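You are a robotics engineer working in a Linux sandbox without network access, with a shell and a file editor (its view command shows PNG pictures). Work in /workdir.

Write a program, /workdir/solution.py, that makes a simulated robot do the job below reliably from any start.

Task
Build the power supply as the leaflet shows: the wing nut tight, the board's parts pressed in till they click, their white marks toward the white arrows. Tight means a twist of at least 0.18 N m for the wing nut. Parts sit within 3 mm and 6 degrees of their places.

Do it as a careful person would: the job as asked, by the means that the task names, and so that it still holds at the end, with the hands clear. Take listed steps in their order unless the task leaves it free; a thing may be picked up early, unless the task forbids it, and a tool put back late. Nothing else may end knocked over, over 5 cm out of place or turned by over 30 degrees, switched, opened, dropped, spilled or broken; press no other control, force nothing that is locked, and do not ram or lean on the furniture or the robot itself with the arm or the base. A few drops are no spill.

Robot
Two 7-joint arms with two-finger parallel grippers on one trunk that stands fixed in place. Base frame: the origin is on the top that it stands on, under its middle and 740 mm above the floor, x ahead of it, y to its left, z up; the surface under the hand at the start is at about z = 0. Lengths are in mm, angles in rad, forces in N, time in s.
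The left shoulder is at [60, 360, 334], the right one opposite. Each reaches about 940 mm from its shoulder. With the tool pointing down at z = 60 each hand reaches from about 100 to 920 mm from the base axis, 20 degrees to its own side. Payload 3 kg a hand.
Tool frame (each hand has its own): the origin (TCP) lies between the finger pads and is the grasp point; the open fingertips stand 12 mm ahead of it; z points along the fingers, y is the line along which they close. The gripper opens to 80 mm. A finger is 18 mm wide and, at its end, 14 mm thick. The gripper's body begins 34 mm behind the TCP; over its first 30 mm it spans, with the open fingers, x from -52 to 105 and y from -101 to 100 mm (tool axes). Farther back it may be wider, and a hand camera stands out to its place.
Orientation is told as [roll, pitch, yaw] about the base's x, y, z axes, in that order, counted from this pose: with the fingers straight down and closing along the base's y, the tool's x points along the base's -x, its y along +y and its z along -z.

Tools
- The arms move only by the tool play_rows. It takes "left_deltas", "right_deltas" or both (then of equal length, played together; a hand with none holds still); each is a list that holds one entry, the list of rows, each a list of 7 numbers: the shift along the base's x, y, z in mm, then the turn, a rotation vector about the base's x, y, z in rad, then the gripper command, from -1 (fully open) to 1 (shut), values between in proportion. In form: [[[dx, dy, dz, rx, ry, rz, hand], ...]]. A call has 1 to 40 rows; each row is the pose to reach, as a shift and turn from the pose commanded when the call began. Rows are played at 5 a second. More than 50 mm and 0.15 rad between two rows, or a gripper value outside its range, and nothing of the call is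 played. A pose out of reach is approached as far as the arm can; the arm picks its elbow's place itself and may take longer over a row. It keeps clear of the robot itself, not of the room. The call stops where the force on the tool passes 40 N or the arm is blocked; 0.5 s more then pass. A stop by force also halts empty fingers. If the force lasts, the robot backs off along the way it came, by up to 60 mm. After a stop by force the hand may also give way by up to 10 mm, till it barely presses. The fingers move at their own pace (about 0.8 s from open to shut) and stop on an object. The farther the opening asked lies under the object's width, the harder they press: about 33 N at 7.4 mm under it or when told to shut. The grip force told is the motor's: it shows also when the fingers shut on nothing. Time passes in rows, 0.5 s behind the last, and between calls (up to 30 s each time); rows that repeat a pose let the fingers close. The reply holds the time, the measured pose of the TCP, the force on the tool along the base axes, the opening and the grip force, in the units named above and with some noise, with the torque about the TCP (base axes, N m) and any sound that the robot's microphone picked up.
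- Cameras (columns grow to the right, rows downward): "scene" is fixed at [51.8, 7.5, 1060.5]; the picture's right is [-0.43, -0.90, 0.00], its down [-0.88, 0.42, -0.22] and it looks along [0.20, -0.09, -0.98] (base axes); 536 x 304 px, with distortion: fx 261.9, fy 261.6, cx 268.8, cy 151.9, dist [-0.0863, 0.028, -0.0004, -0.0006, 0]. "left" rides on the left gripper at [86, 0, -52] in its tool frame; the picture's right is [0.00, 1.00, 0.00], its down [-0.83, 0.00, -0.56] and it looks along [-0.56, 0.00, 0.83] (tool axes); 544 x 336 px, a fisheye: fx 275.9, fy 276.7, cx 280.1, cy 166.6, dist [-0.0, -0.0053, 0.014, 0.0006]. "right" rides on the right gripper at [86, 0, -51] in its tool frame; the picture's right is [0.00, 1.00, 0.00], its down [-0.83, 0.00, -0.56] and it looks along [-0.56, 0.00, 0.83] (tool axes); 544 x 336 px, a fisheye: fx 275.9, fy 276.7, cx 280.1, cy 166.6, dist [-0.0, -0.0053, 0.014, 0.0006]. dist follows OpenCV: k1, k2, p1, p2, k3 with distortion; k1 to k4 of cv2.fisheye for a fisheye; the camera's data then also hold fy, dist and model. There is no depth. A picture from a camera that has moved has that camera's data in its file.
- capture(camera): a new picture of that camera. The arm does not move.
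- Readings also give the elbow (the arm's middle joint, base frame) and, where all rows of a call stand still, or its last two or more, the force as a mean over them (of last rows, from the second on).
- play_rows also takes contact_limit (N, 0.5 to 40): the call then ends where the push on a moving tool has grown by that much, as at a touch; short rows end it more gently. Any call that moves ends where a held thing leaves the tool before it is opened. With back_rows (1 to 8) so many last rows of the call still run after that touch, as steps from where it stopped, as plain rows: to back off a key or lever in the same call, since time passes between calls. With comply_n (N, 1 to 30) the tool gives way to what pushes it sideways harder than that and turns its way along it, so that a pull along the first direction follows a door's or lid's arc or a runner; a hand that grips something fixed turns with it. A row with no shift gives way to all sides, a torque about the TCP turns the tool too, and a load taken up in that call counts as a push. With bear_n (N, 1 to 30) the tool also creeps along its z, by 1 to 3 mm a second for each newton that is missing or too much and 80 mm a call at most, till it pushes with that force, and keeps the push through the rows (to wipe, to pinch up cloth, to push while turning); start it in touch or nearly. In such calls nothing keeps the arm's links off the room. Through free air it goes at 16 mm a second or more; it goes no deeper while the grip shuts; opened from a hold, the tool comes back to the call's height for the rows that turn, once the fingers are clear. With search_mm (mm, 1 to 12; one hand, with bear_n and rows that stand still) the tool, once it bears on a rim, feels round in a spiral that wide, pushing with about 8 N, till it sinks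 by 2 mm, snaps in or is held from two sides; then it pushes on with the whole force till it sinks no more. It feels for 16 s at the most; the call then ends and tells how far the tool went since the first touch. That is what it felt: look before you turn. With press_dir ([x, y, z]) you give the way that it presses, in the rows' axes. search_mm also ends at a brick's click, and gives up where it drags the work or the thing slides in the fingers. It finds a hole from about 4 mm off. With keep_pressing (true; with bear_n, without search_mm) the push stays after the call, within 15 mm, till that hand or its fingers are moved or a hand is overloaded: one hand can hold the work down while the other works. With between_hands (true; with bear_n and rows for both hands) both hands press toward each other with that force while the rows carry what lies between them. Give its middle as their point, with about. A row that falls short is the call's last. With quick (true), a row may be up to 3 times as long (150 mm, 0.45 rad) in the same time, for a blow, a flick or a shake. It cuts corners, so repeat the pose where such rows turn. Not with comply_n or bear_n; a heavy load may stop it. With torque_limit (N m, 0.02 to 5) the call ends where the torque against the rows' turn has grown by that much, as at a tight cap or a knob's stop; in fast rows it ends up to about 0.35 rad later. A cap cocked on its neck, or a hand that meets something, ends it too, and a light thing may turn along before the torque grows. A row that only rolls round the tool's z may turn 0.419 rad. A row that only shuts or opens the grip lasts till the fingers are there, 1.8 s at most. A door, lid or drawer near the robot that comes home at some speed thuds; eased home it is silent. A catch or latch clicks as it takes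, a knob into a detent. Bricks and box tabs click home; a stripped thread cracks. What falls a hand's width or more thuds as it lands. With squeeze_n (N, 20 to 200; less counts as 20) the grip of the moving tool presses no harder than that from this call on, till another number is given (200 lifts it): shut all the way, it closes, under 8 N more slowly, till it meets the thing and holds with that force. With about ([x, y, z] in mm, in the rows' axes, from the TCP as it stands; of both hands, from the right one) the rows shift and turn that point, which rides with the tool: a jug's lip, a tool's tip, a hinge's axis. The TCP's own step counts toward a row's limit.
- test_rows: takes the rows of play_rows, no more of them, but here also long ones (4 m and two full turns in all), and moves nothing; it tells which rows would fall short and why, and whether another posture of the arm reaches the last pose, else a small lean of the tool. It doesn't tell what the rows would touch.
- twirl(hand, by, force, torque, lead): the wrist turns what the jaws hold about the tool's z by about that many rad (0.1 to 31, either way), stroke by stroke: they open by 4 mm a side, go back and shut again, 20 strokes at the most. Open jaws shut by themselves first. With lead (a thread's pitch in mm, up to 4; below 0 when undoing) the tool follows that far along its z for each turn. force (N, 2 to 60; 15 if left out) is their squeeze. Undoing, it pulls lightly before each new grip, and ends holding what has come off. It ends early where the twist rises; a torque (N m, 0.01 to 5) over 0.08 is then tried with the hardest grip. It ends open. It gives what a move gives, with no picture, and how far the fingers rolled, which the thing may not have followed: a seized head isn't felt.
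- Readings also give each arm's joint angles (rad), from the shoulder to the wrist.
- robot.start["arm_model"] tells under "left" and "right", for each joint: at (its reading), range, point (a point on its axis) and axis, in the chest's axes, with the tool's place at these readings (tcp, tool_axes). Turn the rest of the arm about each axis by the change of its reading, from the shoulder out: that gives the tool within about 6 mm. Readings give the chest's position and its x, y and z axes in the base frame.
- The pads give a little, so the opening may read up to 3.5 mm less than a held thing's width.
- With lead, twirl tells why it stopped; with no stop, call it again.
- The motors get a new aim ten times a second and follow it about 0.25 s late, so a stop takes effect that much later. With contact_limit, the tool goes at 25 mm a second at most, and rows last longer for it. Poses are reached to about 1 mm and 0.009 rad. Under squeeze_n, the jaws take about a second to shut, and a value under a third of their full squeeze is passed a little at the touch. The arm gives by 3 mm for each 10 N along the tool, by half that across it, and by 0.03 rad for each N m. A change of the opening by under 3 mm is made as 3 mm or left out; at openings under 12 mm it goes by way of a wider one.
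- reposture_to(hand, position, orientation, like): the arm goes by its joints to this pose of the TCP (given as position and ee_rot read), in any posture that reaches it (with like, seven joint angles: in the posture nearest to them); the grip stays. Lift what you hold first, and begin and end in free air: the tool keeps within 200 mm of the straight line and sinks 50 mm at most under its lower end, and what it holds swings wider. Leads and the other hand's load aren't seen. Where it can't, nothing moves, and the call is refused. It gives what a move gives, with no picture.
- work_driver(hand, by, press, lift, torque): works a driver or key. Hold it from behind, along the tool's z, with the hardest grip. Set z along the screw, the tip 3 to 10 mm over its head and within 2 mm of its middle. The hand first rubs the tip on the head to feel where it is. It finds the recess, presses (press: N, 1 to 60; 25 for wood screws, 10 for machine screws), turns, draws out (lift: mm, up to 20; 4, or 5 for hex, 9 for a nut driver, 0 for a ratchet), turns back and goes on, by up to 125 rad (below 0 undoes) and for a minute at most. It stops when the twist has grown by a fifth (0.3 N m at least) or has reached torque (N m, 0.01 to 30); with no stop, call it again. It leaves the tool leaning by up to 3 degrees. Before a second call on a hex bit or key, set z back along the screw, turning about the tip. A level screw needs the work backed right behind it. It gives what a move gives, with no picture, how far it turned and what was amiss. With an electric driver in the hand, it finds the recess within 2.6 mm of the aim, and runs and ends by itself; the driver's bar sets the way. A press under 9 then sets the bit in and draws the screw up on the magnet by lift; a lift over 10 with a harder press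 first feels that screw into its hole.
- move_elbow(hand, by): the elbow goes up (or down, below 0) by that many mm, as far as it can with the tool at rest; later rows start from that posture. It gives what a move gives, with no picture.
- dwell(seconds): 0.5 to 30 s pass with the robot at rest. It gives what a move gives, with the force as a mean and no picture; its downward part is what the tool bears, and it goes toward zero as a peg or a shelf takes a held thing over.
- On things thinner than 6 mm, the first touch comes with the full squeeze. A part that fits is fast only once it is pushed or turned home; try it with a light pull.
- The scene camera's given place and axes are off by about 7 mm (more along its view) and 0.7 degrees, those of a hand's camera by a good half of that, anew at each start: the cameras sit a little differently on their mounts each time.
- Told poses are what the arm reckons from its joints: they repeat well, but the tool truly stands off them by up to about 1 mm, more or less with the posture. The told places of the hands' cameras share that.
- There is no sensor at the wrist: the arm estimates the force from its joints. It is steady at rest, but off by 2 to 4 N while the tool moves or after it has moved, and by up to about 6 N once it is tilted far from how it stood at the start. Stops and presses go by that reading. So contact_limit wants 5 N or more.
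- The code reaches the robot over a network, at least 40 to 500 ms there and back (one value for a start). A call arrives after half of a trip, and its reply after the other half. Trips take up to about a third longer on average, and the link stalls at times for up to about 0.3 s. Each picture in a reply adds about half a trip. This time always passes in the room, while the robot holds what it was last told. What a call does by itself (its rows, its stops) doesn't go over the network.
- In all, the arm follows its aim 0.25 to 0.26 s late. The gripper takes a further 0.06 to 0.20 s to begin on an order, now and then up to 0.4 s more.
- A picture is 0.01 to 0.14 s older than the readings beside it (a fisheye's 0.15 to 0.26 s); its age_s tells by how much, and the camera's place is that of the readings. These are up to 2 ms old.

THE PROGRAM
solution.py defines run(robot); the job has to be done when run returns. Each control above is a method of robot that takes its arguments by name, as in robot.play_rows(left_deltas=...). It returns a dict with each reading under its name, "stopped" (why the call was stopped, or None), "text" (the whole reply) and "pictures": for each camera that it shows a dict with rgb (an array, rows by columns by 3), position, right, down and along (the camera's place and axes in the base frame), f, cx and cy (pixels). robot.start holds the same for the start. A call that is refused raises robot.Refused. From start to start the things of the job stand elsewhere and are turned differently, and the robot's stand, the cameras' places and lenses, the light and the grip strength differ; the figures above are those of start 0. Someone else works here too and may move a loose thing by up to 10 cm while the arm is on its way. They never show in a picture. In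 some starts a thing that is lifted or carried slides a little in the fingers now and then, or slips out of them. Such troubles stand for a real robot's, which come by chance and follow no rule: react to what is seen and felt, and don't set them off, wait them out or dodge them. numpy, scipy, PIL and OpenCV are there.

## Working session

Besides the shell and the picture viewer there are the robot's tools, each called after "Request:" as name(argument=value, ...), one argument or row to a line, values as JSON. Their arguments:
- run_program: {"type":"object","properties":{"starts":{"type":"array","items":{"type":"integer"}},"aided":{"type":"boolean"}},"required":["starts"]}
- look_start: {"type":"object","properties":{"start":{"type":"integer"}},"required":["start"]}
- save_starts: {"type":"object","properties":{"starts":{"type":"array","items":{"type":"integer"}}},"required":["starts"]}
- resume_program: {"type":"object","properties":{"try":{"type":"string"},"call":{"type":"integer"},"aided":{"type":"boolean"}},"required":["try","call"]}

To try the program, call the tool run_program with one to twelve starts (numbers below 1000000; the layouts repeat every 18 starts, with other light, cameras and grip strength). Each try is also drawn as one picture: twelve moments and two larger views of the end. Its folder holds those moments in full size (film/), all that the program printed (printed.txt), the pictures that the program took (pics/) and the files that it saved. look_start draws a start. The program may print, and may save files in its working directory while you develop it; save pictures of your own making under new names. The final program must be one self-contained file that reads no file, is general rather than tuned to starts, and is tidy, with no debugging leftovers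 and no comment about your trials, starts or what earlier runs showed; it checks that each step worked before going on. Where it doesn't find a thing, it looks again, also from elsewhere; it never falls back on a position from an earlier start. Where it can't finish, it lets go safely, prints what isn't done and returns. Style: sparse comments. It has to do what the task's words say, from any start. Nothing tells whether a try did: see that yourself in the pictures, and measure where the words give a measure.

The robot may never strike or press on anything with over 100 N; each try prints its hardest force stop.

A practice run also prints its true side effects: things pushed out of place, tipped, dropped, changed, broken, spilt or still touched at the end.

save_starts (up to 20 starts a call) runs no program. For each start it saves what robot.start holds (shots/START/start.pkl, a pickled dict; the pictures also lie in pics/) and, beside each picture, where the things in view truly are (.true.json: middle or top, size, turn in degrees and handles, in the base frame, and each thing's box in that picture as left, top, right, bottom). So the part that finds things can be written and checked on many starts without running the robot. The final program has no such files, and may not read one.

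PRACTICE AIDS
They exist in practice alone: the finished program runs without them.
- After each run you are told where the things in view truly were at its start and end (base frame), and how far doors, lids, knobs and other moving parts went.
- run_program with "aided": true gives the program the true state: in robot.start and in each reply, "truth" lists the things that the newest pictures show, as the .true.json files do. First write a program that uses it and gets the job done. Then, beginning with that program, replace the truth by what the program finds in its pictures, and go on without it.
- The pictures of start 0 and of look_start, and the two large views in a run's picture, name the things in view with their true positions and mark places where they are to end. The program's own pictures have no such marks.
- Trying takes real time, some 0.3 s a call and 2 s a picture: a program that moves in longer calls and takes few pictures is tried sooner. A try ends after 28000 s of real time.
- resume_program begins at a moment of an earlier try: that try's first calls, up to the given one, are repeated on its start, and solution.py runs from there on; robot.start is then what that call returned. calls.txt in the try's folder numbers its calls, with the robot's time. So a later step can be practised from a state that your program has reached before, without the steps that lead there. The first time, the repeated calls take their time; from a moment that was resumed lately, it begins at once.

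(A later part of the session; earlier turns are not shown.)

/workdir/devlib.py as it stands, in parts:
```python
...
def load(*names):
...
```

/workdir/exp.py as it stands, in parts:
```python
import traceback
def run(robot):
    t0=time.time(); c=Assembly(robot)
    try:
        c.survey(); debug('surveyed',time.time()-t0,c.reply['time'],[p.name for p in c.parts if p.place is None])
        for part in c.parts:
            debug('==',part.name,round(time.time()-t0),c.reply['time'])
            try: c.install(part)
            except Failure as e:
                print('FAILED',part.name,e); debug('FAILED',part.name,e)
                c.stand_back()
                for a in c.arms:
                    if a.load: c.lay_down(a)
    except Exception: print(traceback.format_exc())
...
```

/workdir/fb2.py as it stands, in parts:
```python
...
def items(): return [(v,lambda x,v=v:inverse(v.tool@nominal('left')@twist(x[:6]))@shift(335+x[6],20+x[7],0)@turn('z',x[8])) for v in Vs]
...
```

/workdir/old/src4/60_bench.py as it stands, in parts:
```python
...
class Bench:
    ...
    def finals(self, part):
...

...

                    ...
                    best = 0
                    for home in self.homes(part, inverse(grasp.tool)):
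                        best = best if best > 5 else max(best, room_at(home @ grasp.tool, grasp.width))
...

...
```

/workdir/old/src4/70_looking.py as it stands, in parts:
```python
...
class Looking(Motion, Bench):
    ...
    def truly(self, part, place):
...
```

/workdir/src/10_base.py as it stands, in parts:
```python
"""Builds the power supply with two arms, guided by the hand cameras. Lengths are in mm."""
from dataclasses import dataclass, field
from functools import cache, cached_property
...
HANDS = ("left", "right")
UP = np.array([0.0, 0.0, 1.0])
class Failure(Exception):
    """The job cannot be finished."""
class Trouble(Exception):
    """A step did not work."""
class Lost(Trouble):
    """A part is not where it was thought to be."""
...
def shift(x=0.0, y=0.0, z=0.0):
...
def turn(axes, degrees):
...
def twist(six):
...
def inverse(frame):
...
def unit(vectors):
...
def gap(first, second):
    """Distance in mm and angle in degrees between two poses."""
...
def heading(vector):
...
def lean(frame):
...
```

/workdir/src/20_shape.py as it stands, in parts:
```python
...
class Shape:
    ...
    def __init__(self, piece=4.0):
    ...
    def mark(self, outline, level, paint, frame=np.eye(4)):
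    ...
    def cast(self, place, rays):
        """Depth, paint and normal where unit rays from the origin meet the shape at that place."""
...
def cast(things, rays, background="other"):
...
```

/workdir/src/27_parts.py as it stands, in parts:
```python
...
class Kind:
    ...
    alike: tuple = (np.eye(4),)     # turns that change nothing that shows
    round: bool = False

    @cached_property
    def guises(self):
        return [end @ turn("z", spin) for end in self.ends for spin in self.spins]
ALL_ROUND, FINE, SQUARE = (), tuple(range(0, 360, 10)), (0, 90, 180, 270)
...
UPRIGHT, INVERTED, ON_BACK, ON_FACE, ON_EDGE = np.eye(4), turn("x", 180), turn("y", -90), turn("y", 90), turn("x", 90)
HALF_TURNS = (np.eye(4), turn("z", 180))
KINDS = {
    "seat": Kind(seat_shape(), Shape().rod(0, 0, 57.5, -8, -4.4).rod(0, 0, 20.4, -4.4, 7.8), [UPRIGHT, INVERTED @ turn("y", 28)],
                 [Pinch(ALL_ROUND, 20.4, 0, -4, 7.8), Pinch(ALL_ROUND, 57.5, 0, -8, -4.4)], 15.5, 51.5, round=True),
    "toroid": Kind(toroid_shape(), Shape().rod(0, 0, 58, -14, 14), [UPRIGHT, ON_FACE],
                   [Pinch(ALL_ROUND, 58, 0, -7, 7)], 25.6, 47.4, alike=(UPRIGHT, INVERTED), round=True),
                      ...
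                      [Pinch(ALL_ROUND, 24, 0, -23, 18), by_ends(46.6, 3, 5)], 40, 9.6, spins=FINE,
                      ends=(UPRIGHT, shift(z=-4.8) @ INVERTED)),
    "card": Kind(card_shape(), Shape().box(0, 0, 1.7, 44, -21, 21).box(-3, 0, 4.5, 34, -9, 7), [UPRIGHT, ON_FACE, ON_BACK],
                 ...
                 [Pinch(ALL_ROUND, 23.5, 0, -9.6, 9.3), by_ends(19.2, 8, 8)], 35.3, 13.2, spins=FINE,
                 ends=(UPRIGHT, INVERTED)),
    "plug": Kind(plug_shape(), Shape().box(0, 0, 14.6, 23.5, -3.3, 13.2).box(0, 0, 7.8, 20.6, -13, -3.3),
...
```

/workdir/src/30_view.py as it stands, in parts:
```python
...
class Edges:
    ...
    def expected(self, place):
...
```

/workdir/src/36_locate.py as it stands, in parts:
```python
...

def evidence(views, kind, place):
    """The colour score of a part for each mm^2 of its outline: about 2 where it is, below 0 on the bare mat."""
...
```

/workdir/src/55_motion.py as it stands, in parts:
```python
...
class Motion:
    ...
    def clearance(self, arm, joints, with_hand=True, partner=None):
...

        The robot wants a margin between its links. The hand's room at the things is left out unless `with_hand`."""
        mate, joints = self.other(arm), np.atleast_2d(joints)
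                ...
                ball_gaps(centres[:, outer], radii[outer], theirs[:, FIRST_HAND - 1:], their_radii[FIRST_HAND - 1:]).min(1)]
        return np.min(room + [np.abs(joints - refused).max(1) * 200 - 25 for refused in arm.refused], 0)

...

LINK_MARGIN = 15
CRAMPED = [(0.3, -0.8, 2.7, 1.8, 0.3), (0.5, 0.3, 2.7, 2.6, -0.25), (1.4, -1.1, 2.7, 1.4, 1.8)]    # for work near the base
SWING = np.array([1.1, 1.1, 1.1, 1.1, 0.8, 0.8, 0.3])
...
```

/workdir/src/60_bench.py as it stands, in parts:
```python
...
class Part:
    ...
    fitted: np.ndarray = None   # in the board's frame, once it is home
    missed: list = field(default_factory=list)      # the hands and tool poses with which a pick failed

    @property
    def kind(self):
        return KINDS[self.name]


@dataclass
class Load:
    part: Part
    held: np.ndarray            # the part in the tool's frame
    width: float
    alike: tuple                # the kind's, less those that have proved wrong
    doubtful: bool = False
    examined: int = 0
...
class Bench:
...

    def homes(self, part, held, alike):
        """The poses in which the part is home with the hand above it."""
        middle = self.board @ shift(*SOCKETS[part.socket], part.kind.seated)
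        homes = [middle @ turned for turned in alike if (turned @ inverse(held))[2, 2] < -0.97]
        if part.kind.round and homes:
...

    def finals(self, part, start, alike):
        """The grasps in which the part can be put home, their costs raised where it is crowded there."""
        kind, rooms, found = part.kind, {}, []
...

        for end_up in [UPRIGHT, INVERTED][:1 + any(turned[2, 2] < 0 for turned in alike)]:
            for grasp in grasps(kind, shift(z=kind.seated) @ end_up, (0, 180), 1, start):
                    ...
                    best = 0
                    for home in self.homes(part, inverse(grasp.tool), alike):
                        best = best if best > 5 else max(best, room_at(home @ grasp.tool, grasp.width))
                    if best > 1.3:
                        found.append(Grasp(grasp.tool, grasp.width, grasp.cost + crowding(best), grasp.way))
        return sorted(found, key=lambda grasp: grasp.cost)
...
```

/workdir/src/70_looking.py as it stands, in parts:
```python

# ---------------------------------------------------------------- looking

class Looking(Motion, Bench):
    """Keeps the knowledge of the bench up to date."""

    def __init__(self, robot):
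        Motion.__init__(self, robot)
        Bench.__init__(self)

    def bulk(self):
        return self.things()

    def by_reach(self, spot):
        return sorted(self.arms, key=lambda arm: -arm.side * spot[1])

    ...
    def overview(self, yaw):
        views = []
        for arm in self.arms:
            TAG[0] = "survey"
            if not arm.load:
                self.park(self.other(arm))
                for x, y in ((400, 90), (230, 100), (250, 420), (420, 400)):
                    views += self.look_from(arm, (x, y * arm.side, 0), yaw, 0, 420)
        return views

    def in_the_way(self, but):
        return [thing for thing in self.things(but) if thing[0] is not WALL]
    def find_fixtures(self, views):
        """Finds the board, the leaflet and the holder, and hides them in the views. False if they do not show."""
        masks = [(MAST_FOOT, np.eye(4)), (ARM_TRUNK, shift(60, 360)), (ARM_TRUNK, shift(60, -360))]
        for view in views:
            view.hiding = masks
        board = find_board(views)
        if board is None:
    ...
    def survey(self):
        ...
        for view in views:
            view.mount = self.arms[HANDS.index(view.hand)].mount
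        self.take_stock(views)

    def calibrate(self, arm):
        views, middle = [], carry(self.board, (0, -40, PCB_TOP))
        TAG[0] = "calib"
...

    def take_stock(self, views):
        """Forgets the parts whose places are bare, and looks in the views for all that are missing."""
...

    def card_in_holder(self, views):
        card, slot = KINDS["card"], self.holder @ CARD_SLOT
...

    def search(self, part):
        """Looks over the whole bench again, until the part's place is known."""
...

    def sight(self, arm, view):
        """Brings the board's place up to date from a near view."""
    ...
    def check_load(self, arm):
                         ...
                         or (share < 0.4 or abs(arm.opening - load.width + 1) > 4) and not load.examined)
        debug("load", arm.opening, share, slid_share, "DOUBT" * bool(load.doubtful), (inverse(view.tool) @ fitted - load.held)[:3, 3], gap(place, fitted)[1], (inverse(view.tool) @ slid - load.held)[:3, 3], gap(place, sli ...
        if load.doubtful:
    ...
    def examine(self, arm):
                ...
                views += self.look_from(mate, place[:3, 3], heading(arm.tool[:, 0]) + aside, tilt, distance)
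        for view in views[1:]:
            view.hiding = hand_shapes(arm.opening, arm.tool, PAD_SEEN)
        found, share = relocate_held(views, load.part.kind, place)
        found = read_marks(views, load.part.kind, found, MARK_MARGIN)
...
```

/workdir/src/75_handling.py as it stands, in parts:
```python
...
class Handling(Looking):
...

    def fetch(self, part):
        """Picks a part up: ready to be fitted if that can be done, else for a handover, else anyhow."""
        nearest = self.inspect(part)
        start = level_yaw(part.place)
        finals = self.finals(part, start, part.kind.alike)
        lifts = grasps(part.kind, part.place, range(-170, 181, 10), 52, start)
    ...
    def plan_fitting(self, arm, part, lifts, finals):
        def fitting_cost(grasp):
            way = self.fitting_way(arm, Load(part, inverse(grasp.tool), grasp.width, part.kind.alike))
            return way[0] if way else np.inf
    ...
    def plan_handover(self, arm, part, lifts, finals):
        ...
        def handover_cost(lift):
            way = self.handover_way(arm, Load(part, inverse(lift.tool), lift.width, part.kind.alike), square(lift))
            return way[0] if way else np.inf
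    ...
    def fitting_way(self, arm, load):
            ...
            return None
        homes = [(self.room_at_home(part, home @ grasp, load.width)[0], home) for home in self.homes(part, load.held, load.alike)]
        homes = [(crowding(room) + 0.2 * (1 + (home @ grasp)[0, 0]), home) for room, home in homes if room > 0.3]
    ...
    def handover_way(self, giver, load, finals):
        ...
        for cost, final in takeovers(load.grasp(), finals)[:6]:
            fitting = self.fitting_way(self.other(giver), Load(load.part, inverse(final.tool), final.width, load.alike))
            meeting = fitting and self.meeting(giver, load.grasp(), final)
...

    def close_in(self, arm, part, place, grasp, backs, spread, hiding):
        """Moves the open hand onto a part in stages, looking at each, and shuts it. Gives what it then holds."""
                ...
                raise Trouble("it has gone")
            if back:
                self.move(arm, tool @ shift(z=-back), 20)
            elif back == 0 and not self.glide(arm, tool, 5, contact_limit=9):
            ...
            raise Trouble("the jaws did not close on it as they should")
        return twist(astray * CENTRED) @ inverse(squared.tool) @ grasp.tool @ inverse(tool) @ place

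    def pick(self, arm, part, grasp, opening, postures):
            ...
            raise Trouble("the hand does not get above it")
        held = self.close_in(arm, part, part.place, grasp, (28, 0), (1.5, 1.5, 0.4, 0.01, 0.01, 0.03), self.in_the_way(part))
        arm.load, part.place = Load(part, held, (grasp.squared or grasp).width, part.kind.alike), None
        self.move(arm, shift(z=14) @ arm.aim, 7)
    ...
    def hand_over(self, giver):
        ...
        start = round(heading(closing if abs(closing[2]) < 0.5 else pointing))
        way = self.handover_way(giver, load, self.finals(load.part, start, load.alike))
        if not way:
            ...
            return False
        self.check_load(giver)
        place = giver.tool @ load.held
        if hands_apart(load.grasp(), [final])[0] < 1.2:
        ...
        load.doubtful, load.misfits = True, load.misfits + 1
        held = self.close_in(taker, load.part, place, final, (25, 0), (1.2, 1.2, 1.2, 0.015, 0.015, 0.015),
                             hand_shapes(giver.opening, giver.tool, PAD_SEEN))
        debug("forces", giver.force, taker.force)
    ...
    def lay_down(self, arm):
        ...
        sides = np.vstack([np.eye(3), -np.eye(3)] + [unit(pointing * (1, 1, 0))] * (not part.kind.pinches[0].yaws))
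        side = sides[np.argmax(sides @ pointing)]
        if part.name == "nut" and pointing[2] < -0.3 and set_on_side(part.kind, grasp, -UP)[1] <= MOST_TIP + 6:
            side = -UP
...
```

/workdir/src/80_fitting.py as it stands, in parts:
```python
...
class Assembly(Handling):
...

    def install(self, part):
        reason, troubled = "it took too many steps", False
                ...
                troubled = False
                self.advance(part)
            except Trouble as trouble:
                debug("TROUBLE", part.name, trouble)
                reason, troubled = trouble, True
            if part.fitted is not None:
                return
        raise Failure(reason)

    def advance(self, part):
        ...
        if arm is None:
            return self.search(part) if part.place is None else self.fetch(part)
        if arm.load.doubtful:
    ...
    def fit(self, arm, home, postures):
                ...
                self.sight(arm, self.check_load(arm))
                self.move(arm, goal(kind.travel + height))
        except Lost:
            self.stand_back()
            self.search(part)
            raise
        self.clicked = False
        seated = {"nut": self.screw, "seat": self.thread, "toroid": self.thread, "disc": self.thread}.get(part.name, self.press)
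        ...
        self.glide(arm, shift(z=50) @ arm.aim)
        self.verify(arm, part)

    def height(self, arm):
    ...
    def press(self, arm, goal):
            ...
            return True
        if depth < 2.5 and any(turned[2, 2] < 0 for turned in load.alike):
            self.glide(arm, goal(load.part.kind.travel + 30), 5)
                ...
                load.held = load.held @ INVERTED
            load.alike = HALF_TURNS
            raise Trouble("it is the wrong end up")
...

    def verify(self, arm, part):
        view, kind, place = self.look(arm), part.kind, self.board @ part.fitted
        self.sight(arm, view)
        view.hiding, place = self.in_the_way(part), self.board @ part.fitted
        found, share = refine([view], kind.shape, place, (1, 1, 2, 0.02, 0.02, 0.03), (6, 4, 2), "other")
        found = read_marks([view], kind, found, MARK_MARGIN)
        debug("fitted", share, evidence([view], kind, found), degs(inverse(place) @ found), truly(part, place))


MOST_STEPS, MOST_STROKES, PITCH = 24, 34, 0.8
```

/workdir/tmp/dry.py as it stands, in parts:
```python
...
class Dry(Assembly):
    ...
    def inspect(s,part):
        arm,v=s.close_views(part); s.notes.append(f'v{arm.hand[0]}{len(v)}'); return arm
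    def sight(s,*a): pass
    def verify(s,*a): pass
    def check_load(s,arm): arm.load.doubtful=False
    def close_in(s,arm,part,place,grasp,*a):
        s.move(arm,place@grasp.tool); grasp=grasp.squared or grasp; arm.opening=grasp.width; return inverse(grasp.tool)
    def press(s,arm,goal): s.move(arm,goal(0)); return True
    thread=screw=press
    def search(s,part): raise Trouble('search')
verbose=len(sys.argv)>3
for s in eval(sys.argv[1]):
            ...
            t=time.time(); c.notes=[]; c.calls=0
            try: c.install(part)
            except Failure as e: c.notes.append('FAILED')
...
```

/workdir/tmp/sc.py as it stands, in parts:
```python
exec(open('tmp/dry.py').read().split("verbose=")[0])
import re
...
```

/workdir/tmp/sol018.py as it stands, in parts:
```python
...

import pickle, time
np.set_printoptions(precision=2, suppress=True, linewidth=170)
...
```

```bash
cd /workdir && mkdir -p old/src8 && cp src/*.py old/src8/ && python - <<'EOF'
import re
def sub(path, old, new, count=1):
    s=open(path).read()
    assert s.count(old)>=1, (path, old)
    assert count!=1 or s.count(old)==1, (path, old, s.count(old))
    open(path,'w').write(s.replace(old,new))

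# ---- motion
p='src/55_motion.py'
sub(p,'''        for arm in self.arms:
            arm.read(self.reply)
''','''        readings = self.robot.dwell(seconds=1.5) if "left the tool" in self.reply["text"] else self.reply
        for arm in self.arms:
            arm.read(readings)
''')
sub(p,'''        return np.min(room + [np.abs(joints - refused)''','''        wrist = slice(FIRST_WRIST, -1 if arm.load else None)
        room += [(segment_distance(centres[:, wrist], each.shoulder * (1, 1, 0), each.shoulder) - radii[wrist]).min(1) - BASE_MARGIN
                 for each in self.arms]
        return np.min(room + [np.abs(joints - refused)''')
sub(p,'''        The robot wants a margin between its links. The hand's room at the things is left out unless `with_hand`."""''',
      '''        The robot wants margins between its links and round its bases. The hand's room at the things needs `with_hand`."""''')
sub(p,'LINK_MARGIN = 15\n','LINK_MARGIN, BASE_MARGIN = 15, 101\n')

# ---- bench
p='src/60_bench.py'
sub(p,'''    missed: list = field(default_factory=list)      # the hands and tool poses with which a pick failed

    @property
    def kind(self):
        return KINDS[self.name]
''','''    missed: list = field(default_factory=list)      # the hands and tool poses with which a pick failed
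    tried: bool = False         # its ends look alike, but a try has told which is up
    fault: str = None

    @property
    def kind(self):
        return KINDS[self.name]

    @property
    def alike(self):
        return HALF_TURNS if self.tried else self.kind.alike
''')
sub(p,'''    alike: tuple                # the kind's, less those that have proved wrong
''','')
sub(p,'''    def homes(self, part, held, alike):''','''    def scenery(self, but):
        """The painted things that may show behind a part."""
        things = [(BOARD, self.board)] + [(HOLDER, self.holder)] * (self.holder is not None)
        return things + [(part.kind.shape, self.board @ part.fitted) for part in self.parts
                         if part.fitted is not None and part is not but]

    def is_raised(self, spot):
        """Whether what lies at the spot may be lying on the board or on the holder."""
        return any(shape.distance(place, np.array([[*spot[:2], 5]]))[0] < 12
                   for shape, place in self.things() if shape in (BOARD_BULK, HOLDER_BULK))

    def homes(self, part, held):''')
sub(p,'for turned in alike if (turned @ inverse(held))','for turned in part.alike if (turned @ inverse(held))')
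sub(p,'def finals(self, part, start, alike):','def finals(self, part, start):')
sub(p,'''        """The grasps in which the part can be put home, their costs raised where it is crowded there."""''',
      '''        """The grasps in which the part can be put home. They cost more if it is crowded there or they hide the mark."""''')
sub(p,'any(turned[2, 2] < 0 for turned in alike)]:','any(turned[2, 2] < 0 for turned in part.alike)]:')
sub(p,'self.homes(part, inverse(grasp.tool), alike)','self.homes(part, inverse(grasp.tool))')
sub(p,'''                        found.append(Grasp(grasp.tool, grasp.width, grasp.cost + crowding(best), grasp.way))''',
'''                        hidden = np.clip(5 * (kind.mark_seen + 0.4 + grasp.tool[0, 0]), 0, 3)
                        found.append(Grasp(grasp.tool, grasp.width, grasp.cost + crowding(best) + hidden, grasp.way))''')

p='src/27_parts.py'
sub(p,'''    round: bool = False

''','''    round: bool = False
    mark_seen: float = -2   # a held part's mark shows if the cosine of its angle from the hand's camera is over this

''')
sub(p,'''ends=(UPRIGHT, shift(z=-4.8) @ INVERTED)),''','''ends=(UPRIGHT, shift(z=-4.8) @ INVERTED), mark_seen=0.2),''')
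sub(p,'''                 ends=(UPRIGHT, INVERTED)),''','''                 ends=(UPRIGHT, INVERTED), mark_seen=-0.3),''')

p='src/36_locate.py'
sub(p,'''def evidence(views, kind, place):''','''def read_held_spin(view, kind, place):
    """The pose of a round part that is held from above, turned about its axis as its mark shows."""
    place = best_guise([view], kind.shape, place, [turn("z", spin) for spin in kind.spins])
    return refine([view], kind.shape, place, (0.3, 0.2, 1, 0.01, 0.02, 0.2), (5, 3, 2), "other", view.tool)[0]


def evidence(views, kind, place):''')

# ---- looking
p='src/70_looking.py'
sub(p,'''        Bench.__init__(self)
''','''        Bench.__init__(self)
        self.first_views = self.first_board = self.first_things = None
''')
sub(p,'''            if not arm.load:
                self.park(self.other(arm))
                for x, y in ((400, 90), (230, 100), (250, 420), (420, 400)):
                    views += self.look_from(arm, (x, y * arm.side, 0), yaw, 0, 420)
''','''            self.park(self.other(arm))
            if not arm.load and arm.opening < 75:
                self.jaws(arm, 80)
            for x, y in ((400, 90), (230, 100), (250, 420), (420, 400)):
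                views += self.look_from(arm, (x, y * arm.side, 0), yaw, 0, 420)
''')
sub(p,'''            view.mount = self.arms[HANDS.index(view.hand)].mount
        self.take_stock(views)
''','''            view.mount = self.arms[HANDS.index(view.hand)].mount
        self.take_stock(views)
        self.add_finds(views, True)
        self.first_views, self.first_board, self.first_things = views, self.board, self.things()
''')
s=open(p).read()
a=s.index('    def take_stock('); b=s.index('    def card_in_holder(')
s=s[:a]+'''    def loose_parts(self):
        carried = [arm.load.part for arm in self.arms if arm.load]
        return [part for part in self.parts if part.fitted is None and part not in carried]

    def take_stock(self, views):
        """Forgets the parts whose places are bare, and looks in the views for all that are missing."""
        if not self.find_fixtures(views):
            raise Trouble("the board and its leaflet are not found")
        for part in self.loose_parts():
            if part.name == "card" and self.holder is not None:
                part.place = self.card_in_holder(views)
            elif part.place is not None and evidence(best_views(views, part.place[:3, 3], 2), part.kind, part.place) < -0.3:
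                debug("forgotten", part.name)
                part.place = None
        self.add_finds(views, False)
        self.unsurveyed = False

    def add_finds(self, views, doubtful):
        loose = self.loose_parts()
        hide(views, views[0].hiding + [(part.kind.bulk, part.place) for part in loose if part.place is not None])
        missing = [part for part in loose if part.place is None]
        for part, place in zip(missing, find_parts(views, [part.kind for part in missing], doubtful) if missing else []):
            part.place = place

'''+s[b:]
a=s.index('    def search('); b=s.index('    def sight(')
s=s[:a]+'''    def guesses(self, part, views):
        """Places where a missing part may be: on the mat, or wherever the bench has changed since the survey."""
        self.take_stock(views)
        yield part.place
        masks, bulks = views[0].hiding, [kind.bulk for kind in KINDS.values()]
        hide(views, far_masks(self.leaflet) + [thing for thing in self.things(part) + self.first_things if thing[0] in bulks])
        spots = new_spots(views, self.first_views, self.first_board @ inverse(self.board), 3)
        yield from (shift(*spot) @ ON_FACE for spot in spots)
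        hide(views, masks)
        self.add_finds(views, True)
        yield part.place

    def search(self, part):
        """Looks over the whole bench again, until the part is found. Gives the arm that is over it."""
        views, part.tried = [], False
        for yaw in SURVEY_YAWS:
            views += self.overview(yaw)
            for part.place in self.guesses(part, views):
                if part.place is not None:
                    with suppress(Lost):
                        return self.inspect(part, guessed=True)
        raise Failure("it is nowhere to be seen")

    def close_views(self, part, place):
        """Two near views of a part from different sides, one of them toward its top if it lies, and their arm."""
        spot, axis, hiding = place[:3, 3], place[:3, 2], self.in_the_way(part)
        TAG[0] = "inspect " + part.name
        for arm in self.by_reach(spot):
            first = heading(-axis) if abs(axis[2]) < 0.7 and len(part.kind.spins) > 2 else heading(spot - arm.shoulder)
            first = heading(place[:3, 0]) + 30 if part.name == "card" else first
            views, yaws = [], []
            for tilt, distance in ((36, 160), (15, 200), (52, 200), (25, 260), (55, 270)):
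                for yaw in first + np.array([0, 40, -40, 110, -110, 180, 75, -75, 145, -145]):
                    if len(views) < 2 and all(np.cos(np.radians(yaw - old)) < 0.4 for old in yaws):
                        camera = (viewpoint(spot, yaw, tilt, distance) @ TOLD_MOUNT)[:3, 3]
                        hidden = cast([(shape, shift(*-camera) @ where) for shape, where in hiding],
                                      unit(spot - camera)[None])[0][0] < distance - 5
                        found = [] if hidden else self.look_from(arm, spot, yaw, tilt, distance)
                        views, yaws = views + found, yaws + [yaw] * len(found)
            if views:
                return hide(views, hiding, self.scenery(part) * self.is_raised(spot)), arm
        part.place = None
        raise Lost("no hand gets a view of it")

    def inspect(self, part, guessed=False):
        """Measures where a part lies. Gives the arm that is over it."""
        views, arm = self.close_views(part, part.place)
        kind, spot = part.kind, part.place[:3, 3]
        if part.name == "card" and lean(part.place) < 10:
            place, share = refine(views, kind.shape, read_marks(views, kind, part.place),
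                                  (2, 2, 1.5, 0.05, 0.05, 0.05), (8, 5, 3, 2))
        else:
            place, share = locate(views, kind, spot, 9, self.is_raised(spot))
            if share < 0.6 or guessed:
                place, share = max((place, share), locate(views, kind, spot, 27, self.is_raised(spot)), key=lambda fit: fit[1])
        debug("inspect", part.name, len(views), share, evidence(views, kind, place), place[:3, 3], lean(place), truly(part, place))
        if share < (0.5 if guessed else 0.42) or evidence(views, kind, place) < (0.2 if guessed else -0.3):
            part.place = None
            raise Lost("it is not where it was")
        part.place = min((place @ turned for turned in kind.alike), key=lambda each: gap(each, part.place)[1])
        return arm

'''+s[b:]
open(p,'w').write(s)
sub(p,'''        masks = [(MAST_FOOT, np.eye(4)), (ARM_TRUNK, shift(60, 360)), (ARM_TRUNK, shift(60, -360))]
        for view in views:
            view.hiding = masks
''','''        masks = far_masks()
        hide(views, masks)
''')
sub(p,'''# ---------------------------------------------------------------- looking

''','''# ---------------------------------------------------------------- looking

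def hide(views, hiding, behind=()):
    for view in views:
        view.hiding, view.behind = hiding, behind
    return views


def far_masks(leaflet=None):
    masks = [(MAST_FOOT, np.eye(4)), (ARM_TRUNK, shift(60, 360)), (ARM_TRUNK, shift(60, -360))]
    return masks + [(LEAFLET_SHADE, leaflet)] * (leaflet is not None)


''')
sub(p,'''        debug("load", arm.opening,''','''        if kind.spins is FINE and load.held[2, 2] < -0.9 and not load.doubtful:
            spun, seen = read_held_spin(view, kind, fitted), -load.held[0, 0] > kind.mark_seen
            load.doubtful = gap(fitted, spun)[1] > 12 and load.examined < 2 or not seen and not load.examined
            debug("spin", seen, load.held[0, 0], heading((inverse(fitted) @ spun)[:, 0]), heading(spun[:, 0]) - 90)
            fitted = spun if seen else fitted
        debug("load", arm.opening,''')
sub(p,'''        for view in views[1:]:
            view.hiding = hand_shapes(arm.opening, arm.tool, PAD_SEEN)
''','''        hide(views[1:], hand_shapes(arm.opening, arm.tool, PAD_SEEN))
''')
sub('src/10_base.py','from dataclasses import','from contextlib import suppress\nfrom dataclasses import')

# ---- handling
p='src/75_handling.py'
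sub(p,'''    def fetch(self, part):
        """Picks a part up: ready to be fitted if that can be done, else for a handover, else anyhow."""
        nearest = self.inspect(part)
''','''    def fetch(self, part):
        """Picks a part up: ready to be fitted if that can be done, else for a handover, else anyhow."""
        nearest = self.search(part) if part.place is None else self.inspect(part)
''')
sub(p,'self.finals(part, start, part.kind.alike)','self.finals(part, start)')
sub(p,', grasp.width, part.kind.alike))',', grasp.width))')
sub(p,', lift.width, part.kind.alike), square',', lift.width), square')
sub(p,'self.homes(part, load.held, load.alike)','self.homes(part, load.held)')
sub(p,'final.width, load.alike)','final.width)',2)
sub(p,'self.finals(load.part, start, load.alike)','self.finals(load.part, start)')
s=open(p).read()
a=s.index('    def close_in('); b=s.index('            if back:\n')
s=s[:a]+'''    def close_in(self, arm, part, expected, grasp, hiding, givers_view=None):
        """Moves the open hand onto a part in stages, looking at each, and shuts it. Gives what it then holds."""
        kind, on_mat = part.kind, not givers_view and not self.is_raised(expected[:3, 3])
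        views, behind = ([givers_view], []) if givers_view else ([], self.scenery(part) * (not on_mat))
        spread = (2, 2, 2, 0.025, 0.025, 0.025) if givers_view else (1.5, 1.5, 0.4 if on_mat else 1, 0.01, 0.01, 0.03)
        background = "mat" if on_mat else "other"
        for back in (26, 0, None):
            views = hide([self.look(arm)], hiding, behind) + views
            place = refine(views, kind.shape, expected, spread, (7, 4, 2), background)[0]
            tool, share = place @ grasp.tool, refine(views[:1], kind.shape, place, np.divide(spread, 4), (2,), background)[1]
            debug("close_in", back, share, evidence(views[:1], kind, place), degs(inverse(expected) @ place), truly(part, place))
            if share < 0.33 or evidence(views[:1], kind, place) < -0.7:
                raise Trouble("it has gone")
'''+s[b:]
open(p,'w').write(s)
sub(p,'''        return twist(astray * CENTRED) @''','''        if givers_view:
            debug("marks", degs(inverse(place) @ read_marks(views, kind, place, 40))[3:])
            place = read_marks(views, kind, place, 40)
        return twist(astray * CENTRED) @''')
sub(p,'''grasp, (28, 0), (1.5, 1.5, 0.4, 0.01, 0.01, 0.03), self.in_the_way(part))''','''grasp, self.in_the_way(part))''')
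sub(p,'(grasp.squared or grasp).width, part.kind.alike), None','(grasp.squared or grasp).width), None')
sub(p,'''        self.check_load(giver)
        place = giver.tool''','''        view = self.check_load(giver)
        place = giver.tool''')
sub(p,'''place, final, (25, 0), (1.2, 1.2, 1.2, 0.015, 0.015, 0.015),
                             hand_shapes(giver.opening, giver.tool, PAD_SEEN))''','''place, final, hand_shapes(giver.opening, giver.tool, PAD_SEEN), view)''')
sub(p,'''        side = sides[np.argmax(sides @ pointing)]
        if part.name == "nut" and pointing[2] < -0.3 and''','''        sides = np.array([UP, -UP]) if part.socket == "stud" and part.name != "nut" else sides
        side = sides[np.argmax(sides @ pointing)]
        if part.name == "nut" and pointing[2] < -0.1 and''')

# ---- fitting
p='src/80_fitting.py'
sub(p,'''    def install(self, part):''','''    def build(self):
        try:
            self.persist(self.survey, lambda: self.first_views)
            for part in self.parts:
                debug("==", part.name, round(time.process_time()), self.reply["time"])
                self.persist(lambda: self.advance(part), lambda: part.fitted is not None)
        except Failure as failure:
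            print(f"Stopped: {failure}.")
        self.finish()

    def finish(self):
        """Lays down what is still held, clears the hands and tells what is not done."""
        for _ in range(3):
            with suppress(Trouble):
                self.stand_back()
                for arm in self.arms:
                    if arm.load:
                        self.lay_down(arm)
                    self.park(arm)
                break
        undone = [f"{part.name} ({part.fault or 'not fitted'})" for part in self.parts if part.fitted is None or part.fault]
        print("Not done: " + ", ".join(undone) if undone else "The power supply is built.")

    def persist(self, step, done):
        """Repeats a step until it is done, standing back after each trouble."""''')
sub(p,'''                self.advance(part)
            except Trouble as trouble:
                debug("TROUBLE", part.name, trouble)
                reason, troubled = trouble, True
            if part.fitted is not None:
                return''','''                step()
            except Trouble as trouble:
                debug("TROUBLE", trouble)
                reason, troubled = trouble, True
            if done():
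                return''')
sub(p,'return self.search(part) if part.place is None else self.fetch(part)','return self.fetch(part)')
sub(p,'''                self.move(arm, goal(kind.travel + height))
        except Lost:
            self.stand_back()
            self.search(part)
            raise
''','''                if self.room_at_home(part, goal(0), load.width)[0] < -1:
                    load.misfits += 1
                    raise Trouble("the fingers have no room at its socket")
                self.move(arm, goal(kind.travel + height))
        except Lost:
            if arm.load:
                self.stand_back()
                self.take_stock(self.overview(0))
            raise
''')
sub(p,'''        self.verify(arm, part)
''','''        if part.name != "nut":
            self.verify(arm, part)
''')
sub(p,'any(turned[2, 2] < 0 for turned in load.alike):','any(turned[2, 2] < 0 for turned in load.part.kind.alike):')
sub(p,'load.alike = HALF_TURNS','load.part.tried = True')
s=open(p).read()
a=s.index('    def verify('); b=s.index('MOST_STEPS, MOST_STROKES')
s=s[:a]+'''    def verify(self, arm, part):
        """Looks whether the part sits in its place; if it does not seem so, from other sides too."""
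        views, kind = [self.look(arm)], part.kind
        self.sight(arm, views[0])
        place = self.board @ part.fitted
        for again in (False, True):
            views = self.close_views(part, place)[0] if again else hide(views, self.in_the_way(part))
            found, share = refine(views, kind.shape, place, (1, 1, 2, 0.02, 0.02, 0.03), (6, 4, 2), "other")
            distance, angle = gap(place, read_marks(views, kind, found, MARK_MARGIN))
            debug("fitted", share, distance, angle, degs(inverse(place) @ found), truly(part, place))
            if share > 0.45 and distance < 3 and (angle < 6 or kind.round):
                return
        if share < 0.35 and not self.clicked:
            part.fitted = None
            raise Lost("it is not in its place")
        part.fault = f"seems {distance:.0f} mm and {angle:.0f} degrees off its place"


'''+s[b:]
open(p,'w').write(s)
open('src/85_run.py','w').write('''

def run(robot):
    Assembly(robot).build()
''')
open('exp.py','w').write('''

import traceback
def run(robot):
    t0=time.time(); c=Assembly(robot)
    try: c.build()
    except Exception: print(traceback.format_exc())
    finally:
        save_log(); pickle.dump(state(c),open('state.pkl','wb'))
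    print('end',time.time()-t0,time.process_time(),c.reply['time'])
def state(c):
    return dict(board=c.board,leaflet=c.leaflet,holder=c.holder,wall=c.wall,parts=[(p.place,p.fitted) for p in c.parts],arms=[(a.mount,a.balance,a.aim,a.asked,a.load and (c.parts.index(a.load.part),a.load.held,a.load.width)) for a in c.arms])
''')
EOF
./mk.sh exp.py; cat devlib.py | head -30; cat ana.py; grep -n "class Shape" -A12 src/20_shape.py
```

```text
import pickle, glob, os
from mont import mont
def load(*names):
    import sys,types; m=sys.modules.setdefault('prod',types.ModuleType('prod')); g=m.__dict__
    for n in names: exec(compile(open(glob.glob(f'/workdir/src/{n}*')[0]).read(),n,'exec'),g)
    return {k:v for k,v in g.items() if not k.startswith('__')}
globals().update(load('10','15','20','25','27','30','32','34','36','38','45','50','55','60'))
NOM=np.array([[0,-.8271,-.5622],[1,0,0],[0,-.5622,.8271]])
def campose(p): return pose(p['position'],Rotation.from_matrix(np.c_[p['right'],p['down'],p['along']]).as_matrix())
def nominal(h): return pose([86,0,-52 if h=='left' else -51],Rotation.from_matrix(NOM).as_matrix())
def mkview(e,corr=np.zeros(6)):
    h=e['hand']; N=nominal(h)
    return View(e['pic'],h,campose(e['pic'])@inverse(N),N@twist(corr),e['last'][h+'_width'])
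def overlay(v,shape,place,scale=4,pad=12,box=None,gain=1,bg='mat',draw=True,size=None):
    E=Edges(v,shape,place,1,bg); uv=v.project(carry(place,shape.ends[E.index]))
    allp=v.project(carry(place,shape.corners if box is None else box)).reshape(-1,2)
    x0,y0=np.clip(allp.min(0)-pad,0,[540,330]).astype(int); x1,y1=np.clip(allp.max(0)+pad,[x0+3,y0+3],[544,336]).astype(int)
    if size: scale=size/max(x1-x0,y1-y0)
    im=np.clip(255*(v.rgb[y0:y1,x0:x1,::-1]/255)**(1/gain),0,255).astype(np.uint8)
    im=cv2.resize(im,None,fx=scale,fy=scale,interpolation=cv2.INTER_CUBIC)
    if draw:
        for a,b in ((uv-[x0,y0]+.5)*scale-.5):
            a,b=a+(b-a)*.25,a+(b-a)*.75
            cv2.line(im,tuple((a*16).astype(int).tolist()),tuple((b*16).astype(int).tolist()),(255,0,255),1,cv2.LINE_AA,4)
    return cv2.rotate(im,cv2.ROTATE_180)
def fitdims(items,build,dims,free,nx,sx,rounds=(5,3,2,2,2),bg='mat',verbose=True,x=None,sd=1.5):
    """items: list of (view, locate(x)); joint fit of dims and x"""
    dims=dict(dims); x=np.zeros(nx) if x is None else x.copy(); d0=np.array([dims[k] for k in free]); sx=np.array(sx,float)
    for reach in rounds:
        sh=build(**dims); mids=sh.ends.mean(1); dm=[]
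import sys,glob,re
for d in sorted(glob.glob(f'runs/{sys.argv[1]}*')):
    out=[]
    for l in open(d+'/dbg.txt'):
        w=l.split()[1:]
        if not w: continue
        if w[0]=='==': out.append(f'\n  {w[1][:4]}@{w[2]}:')
        elif w[0]=='plan': out.append(w[1][5:8]+w[2][0].upper())
        elif w[0]=='TROUBLE': out.append('['+' '.join(w[2:])[-16:]+']')
        elif w[0] in('SLIPPED','FAILED','refused','lay','examine','forgotten'): out.append({'examine':'ex','refused':'ref'}.get(w[0],w[0]))
        elif w[0]=='no': out.append('noroute')
        elif w[0]=='HEARD' and 'thud' in l: out.append('THUD')
    t=' '.join(out)
    t=re.sub(r'((?: \S+| \[[^]]*\]){1,5}?)\1{2,}',lambda m:f' ({m.group(1)} )x{len(m.group(0))//len(m.group(1))}',t)
    print(d,''.join('\n'+x[:int(sys.argv[2]) if len(sys.argv)>2 else 300] for x in t.split('\n') if '[' in x or 'ref' in x or 'noroute' in x))
29:class Shape:
30-    """Painted convex prisms. Their edges are kept as short pieces, with the faces that meet there."""
31-
32-    def __init__(self, piece=4.0):
33-        self.piece = piece
34-        self.planes, self.starts, self.paints = np.zeros((0, 4)), [], []
35-        self.ends, self.faces, self.smooth = np.zeros((0, 2, 3)), np.zeros((0, 2, 3)), np.zeros(0, bool)
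36-        self.corners, self.balls = np.zeros((0, 3)), np.zeros((0, 4))
37-
38-    def prism(self, outline, low, high, paint, frame=np.eye(4), taper=1.0):
39-        outline = np.asarray(outline, float)
40-        after = np.roll(outline, -1, 0)
41-        if np.sum(outline[:, 0] * after[:, 1] - outline[:, 1] * after[:, 0]) < 0:
```

```bash
cd /workdir && cat > tmp/sub.py <<'EOF'
def sub(path, old, new, count=1):
    import glob
    path=glob.glob(f'/workdir/src/{path}*')[0] if '/' not in path else path
    s=open(path).read()
    assert s.count(old)>=1, (path, old)
    assert count!=1 or s.count(old)==1, (path, old, s.count(old))
    open(path,'w').write(s.replace(old,new))
EOF
python - <<'EOF'
exec(open('tmp/sub.py').read())
sub('70','''        """Forgets the parts whose places are bare, and looks in the views for all that are missing."""
        if not self.find_fixtures(views):
            raise Trouble("the board and its leaflet are not found")
''','''        """Forgets the parts whose places are bare, and looks for all that are missing. False if the views are no good."""
        if not self.find_fixtures(views):
            return False
''')
sub('70','''        self.add_finds(views, False)
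        self.unsurveyed = False
''','''        self.add_finds(views, False)
        self.unsurveyed = False
        return True
''')
sub('70','''        self.take_stock(views)
        self.add_finds(views, True)
        self.first_views, self.first_board, self.first_things = views, self.board, self.things()
''','''        if self.take_stock(views):
            self.add_finds(views, True)
            self.first_views, self.first_board, self.first_things = views, self.board, self.things()
''')
sub('70','''        self.take_stock(views)
        yield part.place
''','''        if not self.take_stock(views):
            return
        yield part.place
''')
sub('70','shift(*spot) @ ON_FACE for spot','shift(*spot) @ ON_BACK for spot')
sub('70','until the part is found. Gives the arm that is over it."""','until the part is found."""')
sub('70','''                        return self.inspect(part, guessed=True)
''','''                        self.inspect(part, guessed=True)
                        return
''')
sub('75','nearest = self.search(part) if part.place is None else self.inspect(part)','nearest = self.inspect(part)')
sub('80','            return self.fetch(part)','            return self.search(part) if part.place is None else self.fetch(part)')
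sub('80','''            except Trouble as trouble:
                debug("TROUBLE", trouble)''','''            except (Trouble, IndexError, ValueError) as trouble:
                debug("TROUBLE", trouble if isinstance(trouble, Trouble) else traceback.format_exc())''')
sub('15','import pickle, time','import pickle, time, traceback')
sub('tmp/dry.py',"arm,v=s.close_views(part); s.notes","v,arm=s.close_views(part,part.place); s.notes")
sub('tmp/dry.py',"try: c.install(part)","try: c.persist(lambda: c.advance(part), lambda: part.fitted is not None)")
sub('tmp/dry.py',"def check_load(s,arm): arm.load.doubtful=False","def check_load(s,arm): arm.load.doubtful=False; return V()")
sub('tmp/dry.py',"def press(s,arm,goal): s.move","def press(s,arm,goal):\n        f=-arm.load.held[0,0]\n        if f<arm.load.part.kind.mark_seen: s.notes.append(f'hid{f:.1f}')\n        s.move")
sub('ana.py' if 0 else '/workdir/ana.py',"' '.join(w[2:])[-16:]","' '.join(w[1:])[-16:]")
EOF
export OMP_NUM_THREADS=1; (timeout 570 python tmp/dry.py "[2,3,5,8,0,1,4,6,7]" > tmp/dry_a.txt 2>&1 &  timeout 570 python tmp/dry.py "[9,14,15,10,11,12,13,16,17]" > tmp/dry_b.txt 2>&1; wait); cat tmp/dry_a.txt tmp/dry_b.txt
```

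```text
2 nut vr2 staR lay18 vl2 fitL 6s | capa vr1 movL lay0 vl2 hanL 21s | fuse vr1 turR short:pick174 lay0 vl2 fitL short:pick174 10s
3 nut vl2 staL lay15 vl2 fitL 5s | capa vr1 movR lay0 vr2 fitR 13s | card vr2 fitR short:pick174 1s | sink vr2 movR lay0 vr2 hanR 14s
5 nut vl2 staL lay15 vl2 fitL 4s | card vr2 fitR short:pick174 1s
8 seat vl1 no hand gets at it vl1 no hand gets at it vl1 no hand gets at it vr2 no hand gets at it vl1 no hand gets at it vl1 no hand gets at it FAILED 193s | nut vl2 staL lay15 vl2 fitR 8s | capa vr1 no hand gets at it vr1 no hand gets at it vr1 no hand gets at it vr1 no hand gets at it vr1 no hand gets at it vr1 no hand gets at it FAILED 106s | fuse vr2 movR lay12 vr2 hanR 10s | rela vr2 hanR short:pick174 9s
9 nut vl2 staL lay18 vl2 fitL 6s | capa vr2 movR lay0 vl2 hanL 14s | capa vr1 movR lay0 vl2 fitL 12s | card vr2 fitR short:pick174 2s | sink vr2 hanR short:pick174 10s | knob vr1 movR lay12 vr2 hanR 16s | plug vr2 movR lay0 vr2 hanR 10s
14 nut vl2 staL lay21 vl2 fitR 7s | card vr1 movR lay18 vr2 no hand gets at it vr2 no hand gets at it vr2 no hand gets at it vr2 no hand gets at it FAILED 11s
15 nut vl2 staL lay15 vl2 fitL 4s | card vr2 fitR short:pick174 1s
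10 nut vl2 staL lay15 vl2 fitL 7s
11 nut vl2 staL lay15 vl2 fitR 7s | capa vr2 hanR noroute the hand does not ge vr2 hanR 15s | plug vr2 movR lay0 vr2 hanR 12s
12 nut vl2 staR lay15 vr2 fitR 8s | card vr2 fitR short:pick174 1s | fuse vr1 movR short:pick174 lay0 vr2 fitR 9s | rela vl2 movL lay0 vl2 hanL 13s | plug vr2 movR lay0 vr2 hanR 12s
13 nut vl2 staL lay15 vl2 fitL 5s
16 nut vl2 movL lay0 vl2 staL lay15 vl2 fitL 8s | rela vr2 movR lay0 vr2 hanR 11s | plug vr2 movR lay0 vr2 hanR 12s
```

```bash
cd /workdir && python - <<'EOF'
import pickle,numpy as np
L=pickle.load(open('tmp/layouts.pkl','rb'))
for s in range(18):
    o=[]
    for k,v in L[s].items():
        for t in v:
            d=min(np.hypot(t['centre'][0]-60,abs(t['centre'][1])-360),999)
            if d<185: o.append(f"{k[:4]}{[round(x) for x in t['centre'][:2]]} d{d:.0f} y{t['yaw']:.0f}")
    print(s,' '.join(o))
EOF
grep -n -E "plan|TROUBLE|astray|stopped|==" runs/027_start8/dbg.txt | cut -c1-150 | head -24; grep -i -m4 -h -E "refus" runs/027_start8/calls.txt | cut -c1-250
```

```text
0 
1 
2 capa[104, -224] d143 y-158 fuse[159, -464] d144 y117
3 seat[196, 264] d166 y125 capa[175, -266] d149 y97
4 
5 capa[235, -334] d177 y40
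6 
7 
8 seat[105, 240] d128 y71 capa[73, -196] d165 y125 capa[173, -281] d138 y105
9 capa[200, -370] d140 y-2 knob[182, -261] d157 y102
10 
11 
12 
13 
14 seat[62, 188] d172 y59 card[198, -308] d147 y-78 hold[207, -335] d149 y-78
15 capa[184, -280] d148 y-9
16 
17 knob[189, -481] d177 y-47
30:  . == seat 96 95.7
34:  . plan plan_moving right (0, 150, -30) [ 0.65 -0.38 11.3 ] 1.5 33.4
37:  . stopped [] [0.26 0.03 9.6 ]
38:  . TROUBLE seat the fingers did not get round it
42:  . plan plan_moving left (0, 300, 50) [ 0.57 -1.   10.96] 2.31 33.4
55:  . plan plan_handover left (1, 180, -120) [ 2.17 -0.   -7.25] 2.65 70.5
63:  . TROUBLE seat it has slid in the jaws
69:  . TROUBLE seat it has gone
75:  . stopped ["stopped in row 6 (right hand): the force on the tool changed by as much as was asked; the commanded pose now lies on the row's line, 
76:  . TROUBLE seat the fingers did not get round it
90:  . plan plan_fitting right (0, 90, 0) [-0. -0.  9.] 1.44 33.4
95:  . TROUBLE seat the jaws did not close on it as they should
106:  . plan plan_fitting right (0, 0, 0) [-0.  0.  9.] 1.44 33.4
111:  . TROUBLE seat the jaws did not close on it as they should
122:  . plan plan_fitting right (0, 330, 0) [-0.  0.  9.] 1.44 33.4
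127:  . TROUBLE seat the jaws did not close on it as they should
138:  . plan plan_fitting right (0, 180, 0) [ 0. -0.  9.] 1.44 33.4
143:  . TROUBLE seat the jaws did not close on it as they should
154:  . plan plan_fitting right (0, 120, 0) [ 0. -0.  9.] 1.44 33.4
159:  . TROUBLE seat the jaws did not close on it as they should
170:  . plan plan_fitting right (0, 150, 0) [ 0. -0.  9.] 1.44 33.4
175:  . TROUBLE seat the jaws did not close on it as they should
186:  . plan plan_fitting right (0, 60, 0) [-0. -0.  9.] 1.44 33.4
191:  . TROUBLE seat the jaws did not close on it as they should
```

```bash
cd /workdir && cat > tmp/ko.py <<'EOF'
exec(open('tmp/bench.py').read())
import re
S=pickle.load(open('shots/0/start.pkl','rb')); A={h:Arm(h,S) for h in HANDS}
def ko(arm,J):
    c,r=arm.balls(np.atleast_2d(J)); c,r=c[0,FIRST_WRIST:],r[FIRST_WRIST:]
    D=np.array([(segment_distance(c,a.shoulder*(1,1,0),a.shoulder)-r) for a in A.values()]); b,k=np.unravel_index(D.argmin(),D.shape)
    sh=list(A.values())[b].shoulder
    return round(D.min()),'own' if HANDS[b]==arm.hand else 'oth',k,round(c[k,2]),round(heading((c[k]-sh)*(1,np.sign(sh[1]),1)))
R=[]
for d in sorted(glob.glob('runs/027*')+glob.glob('runs/018*')):
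    for l in open(d+'/dbg.txt'):
        if ' refused ' in l and '027' in d:
            v=[np.array(x.split(),float) for x in re.findall(r'\[([^\]]*)\]',l)]; a=A[l.split()[2]]; a.opening=40
            R.append((*ko(a,v[1]),'REF'))
    for e in pickle.load(open(d+'/log.pkl','rb')):
        a=A[e['hand']]; a.opening=40; R.append((*ko(a,e['joints']),'ok'))
R=sorted(set(r for r in R if r[0]<(106 if r[-1]=='ok' else 115)),key=lambda r:(r[1],r[2],r[0]))
import itertools
for k,g in itertools.groupby(R,lambda r:r[1:3]): print(k,' '.join(f'{r[5]}{r[0]}(z{r[3]},a{r[4]})' for r in g))
print(np.vstack([LINK_BALLS[FIRST_WRIST:,1:],hand_balls(40)])[[5,6,17,18,19,20,21,22,23,25]])
EOF
OMP_NUM_THREADS=1 python tmp/ko.py
```

```text
('oth', 5) ok96(z65,a-36) ok97(z149,a-36)
('oth', 6) REF94(z169,a-37) ok95(z170,a-36) ok96(z210,a-10) ok97(z124,a-36)
('oth', 17) REF80(z142,a-76) REF81(z140,a-74) REF82(z139,a-75) REF83(z137,a-75) REF84(z137,a-73) REF84(z159,a-70) REF93(z138,a-77) REF95(z134,a-77) REF96(z133,a-77) REF97(z144,a-63) ok100(z76,a-84) REF101(z124,a-71)
('oth', 18) REF103(z130,a-71)
('oth', 19) REF72(z124,a-43) REF72(z125,a-43) REF84(z132,a-43) REF92(z152,a-26) REF94(z152,a-26) ok104(z152,a-29) ok104(z77,a-29) ok105(z161,a-29) ok105(z105,a-29)
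('oth', 21) REF84(z109,a-27) ok95(z167,a-39) ok96(z167,a-39) REF98(z159,a14) ok100(z120,a11) ok100(z169,a-38) ok100(z120,a10) ok101(z121,a11) ok103(z171,a-37) REF103(z54,a-37) ok104(z173,a-37)
('own', 5) REF84(z102,a-82) REF91(z109,a-77) REF96(z134,a-83) ok97(z145,a-17) ok103(z146,a-48)
('own', 17) REF83(z104,a-81) REF85(z100,a-75) REF88(z102,a-81) REF91(z106,a-72) REF94(z114,a-87) ok99(z71,a-35) ok104(z90,a-34)
('own', 19) ok95(z114,a-33) ok97(z121,a-32)
('own', 21) REF78(z129,a-57) REF85(z141,a-45) REF86(z137,a-50) ok88(z121,a-72) REF89(z135,a-48) REF95(z141,a-66) ok99(z121,a10) ok99(z119,a11) ok99(z120,a10) ok100(z119,a11) ok102(z130,a9) ok102(z131,a10) ok102(z131,a9)
[[   0.  -84.  -51.   27.]
 [   0.  -84.  -82.   27.]
 [   0.   84.  -51.   27.]
 [   0.   84.  -82.   27.]
 [ -36.    0.  -60.   29.]
 [  50.    0.  -70.   18.]
 [  88.    0.  -51.   21.]
 [   0.    0. -120.   52.]
 [   0.  -27.    3.   15.]
 [   0.   27.    3.   15.]]
```

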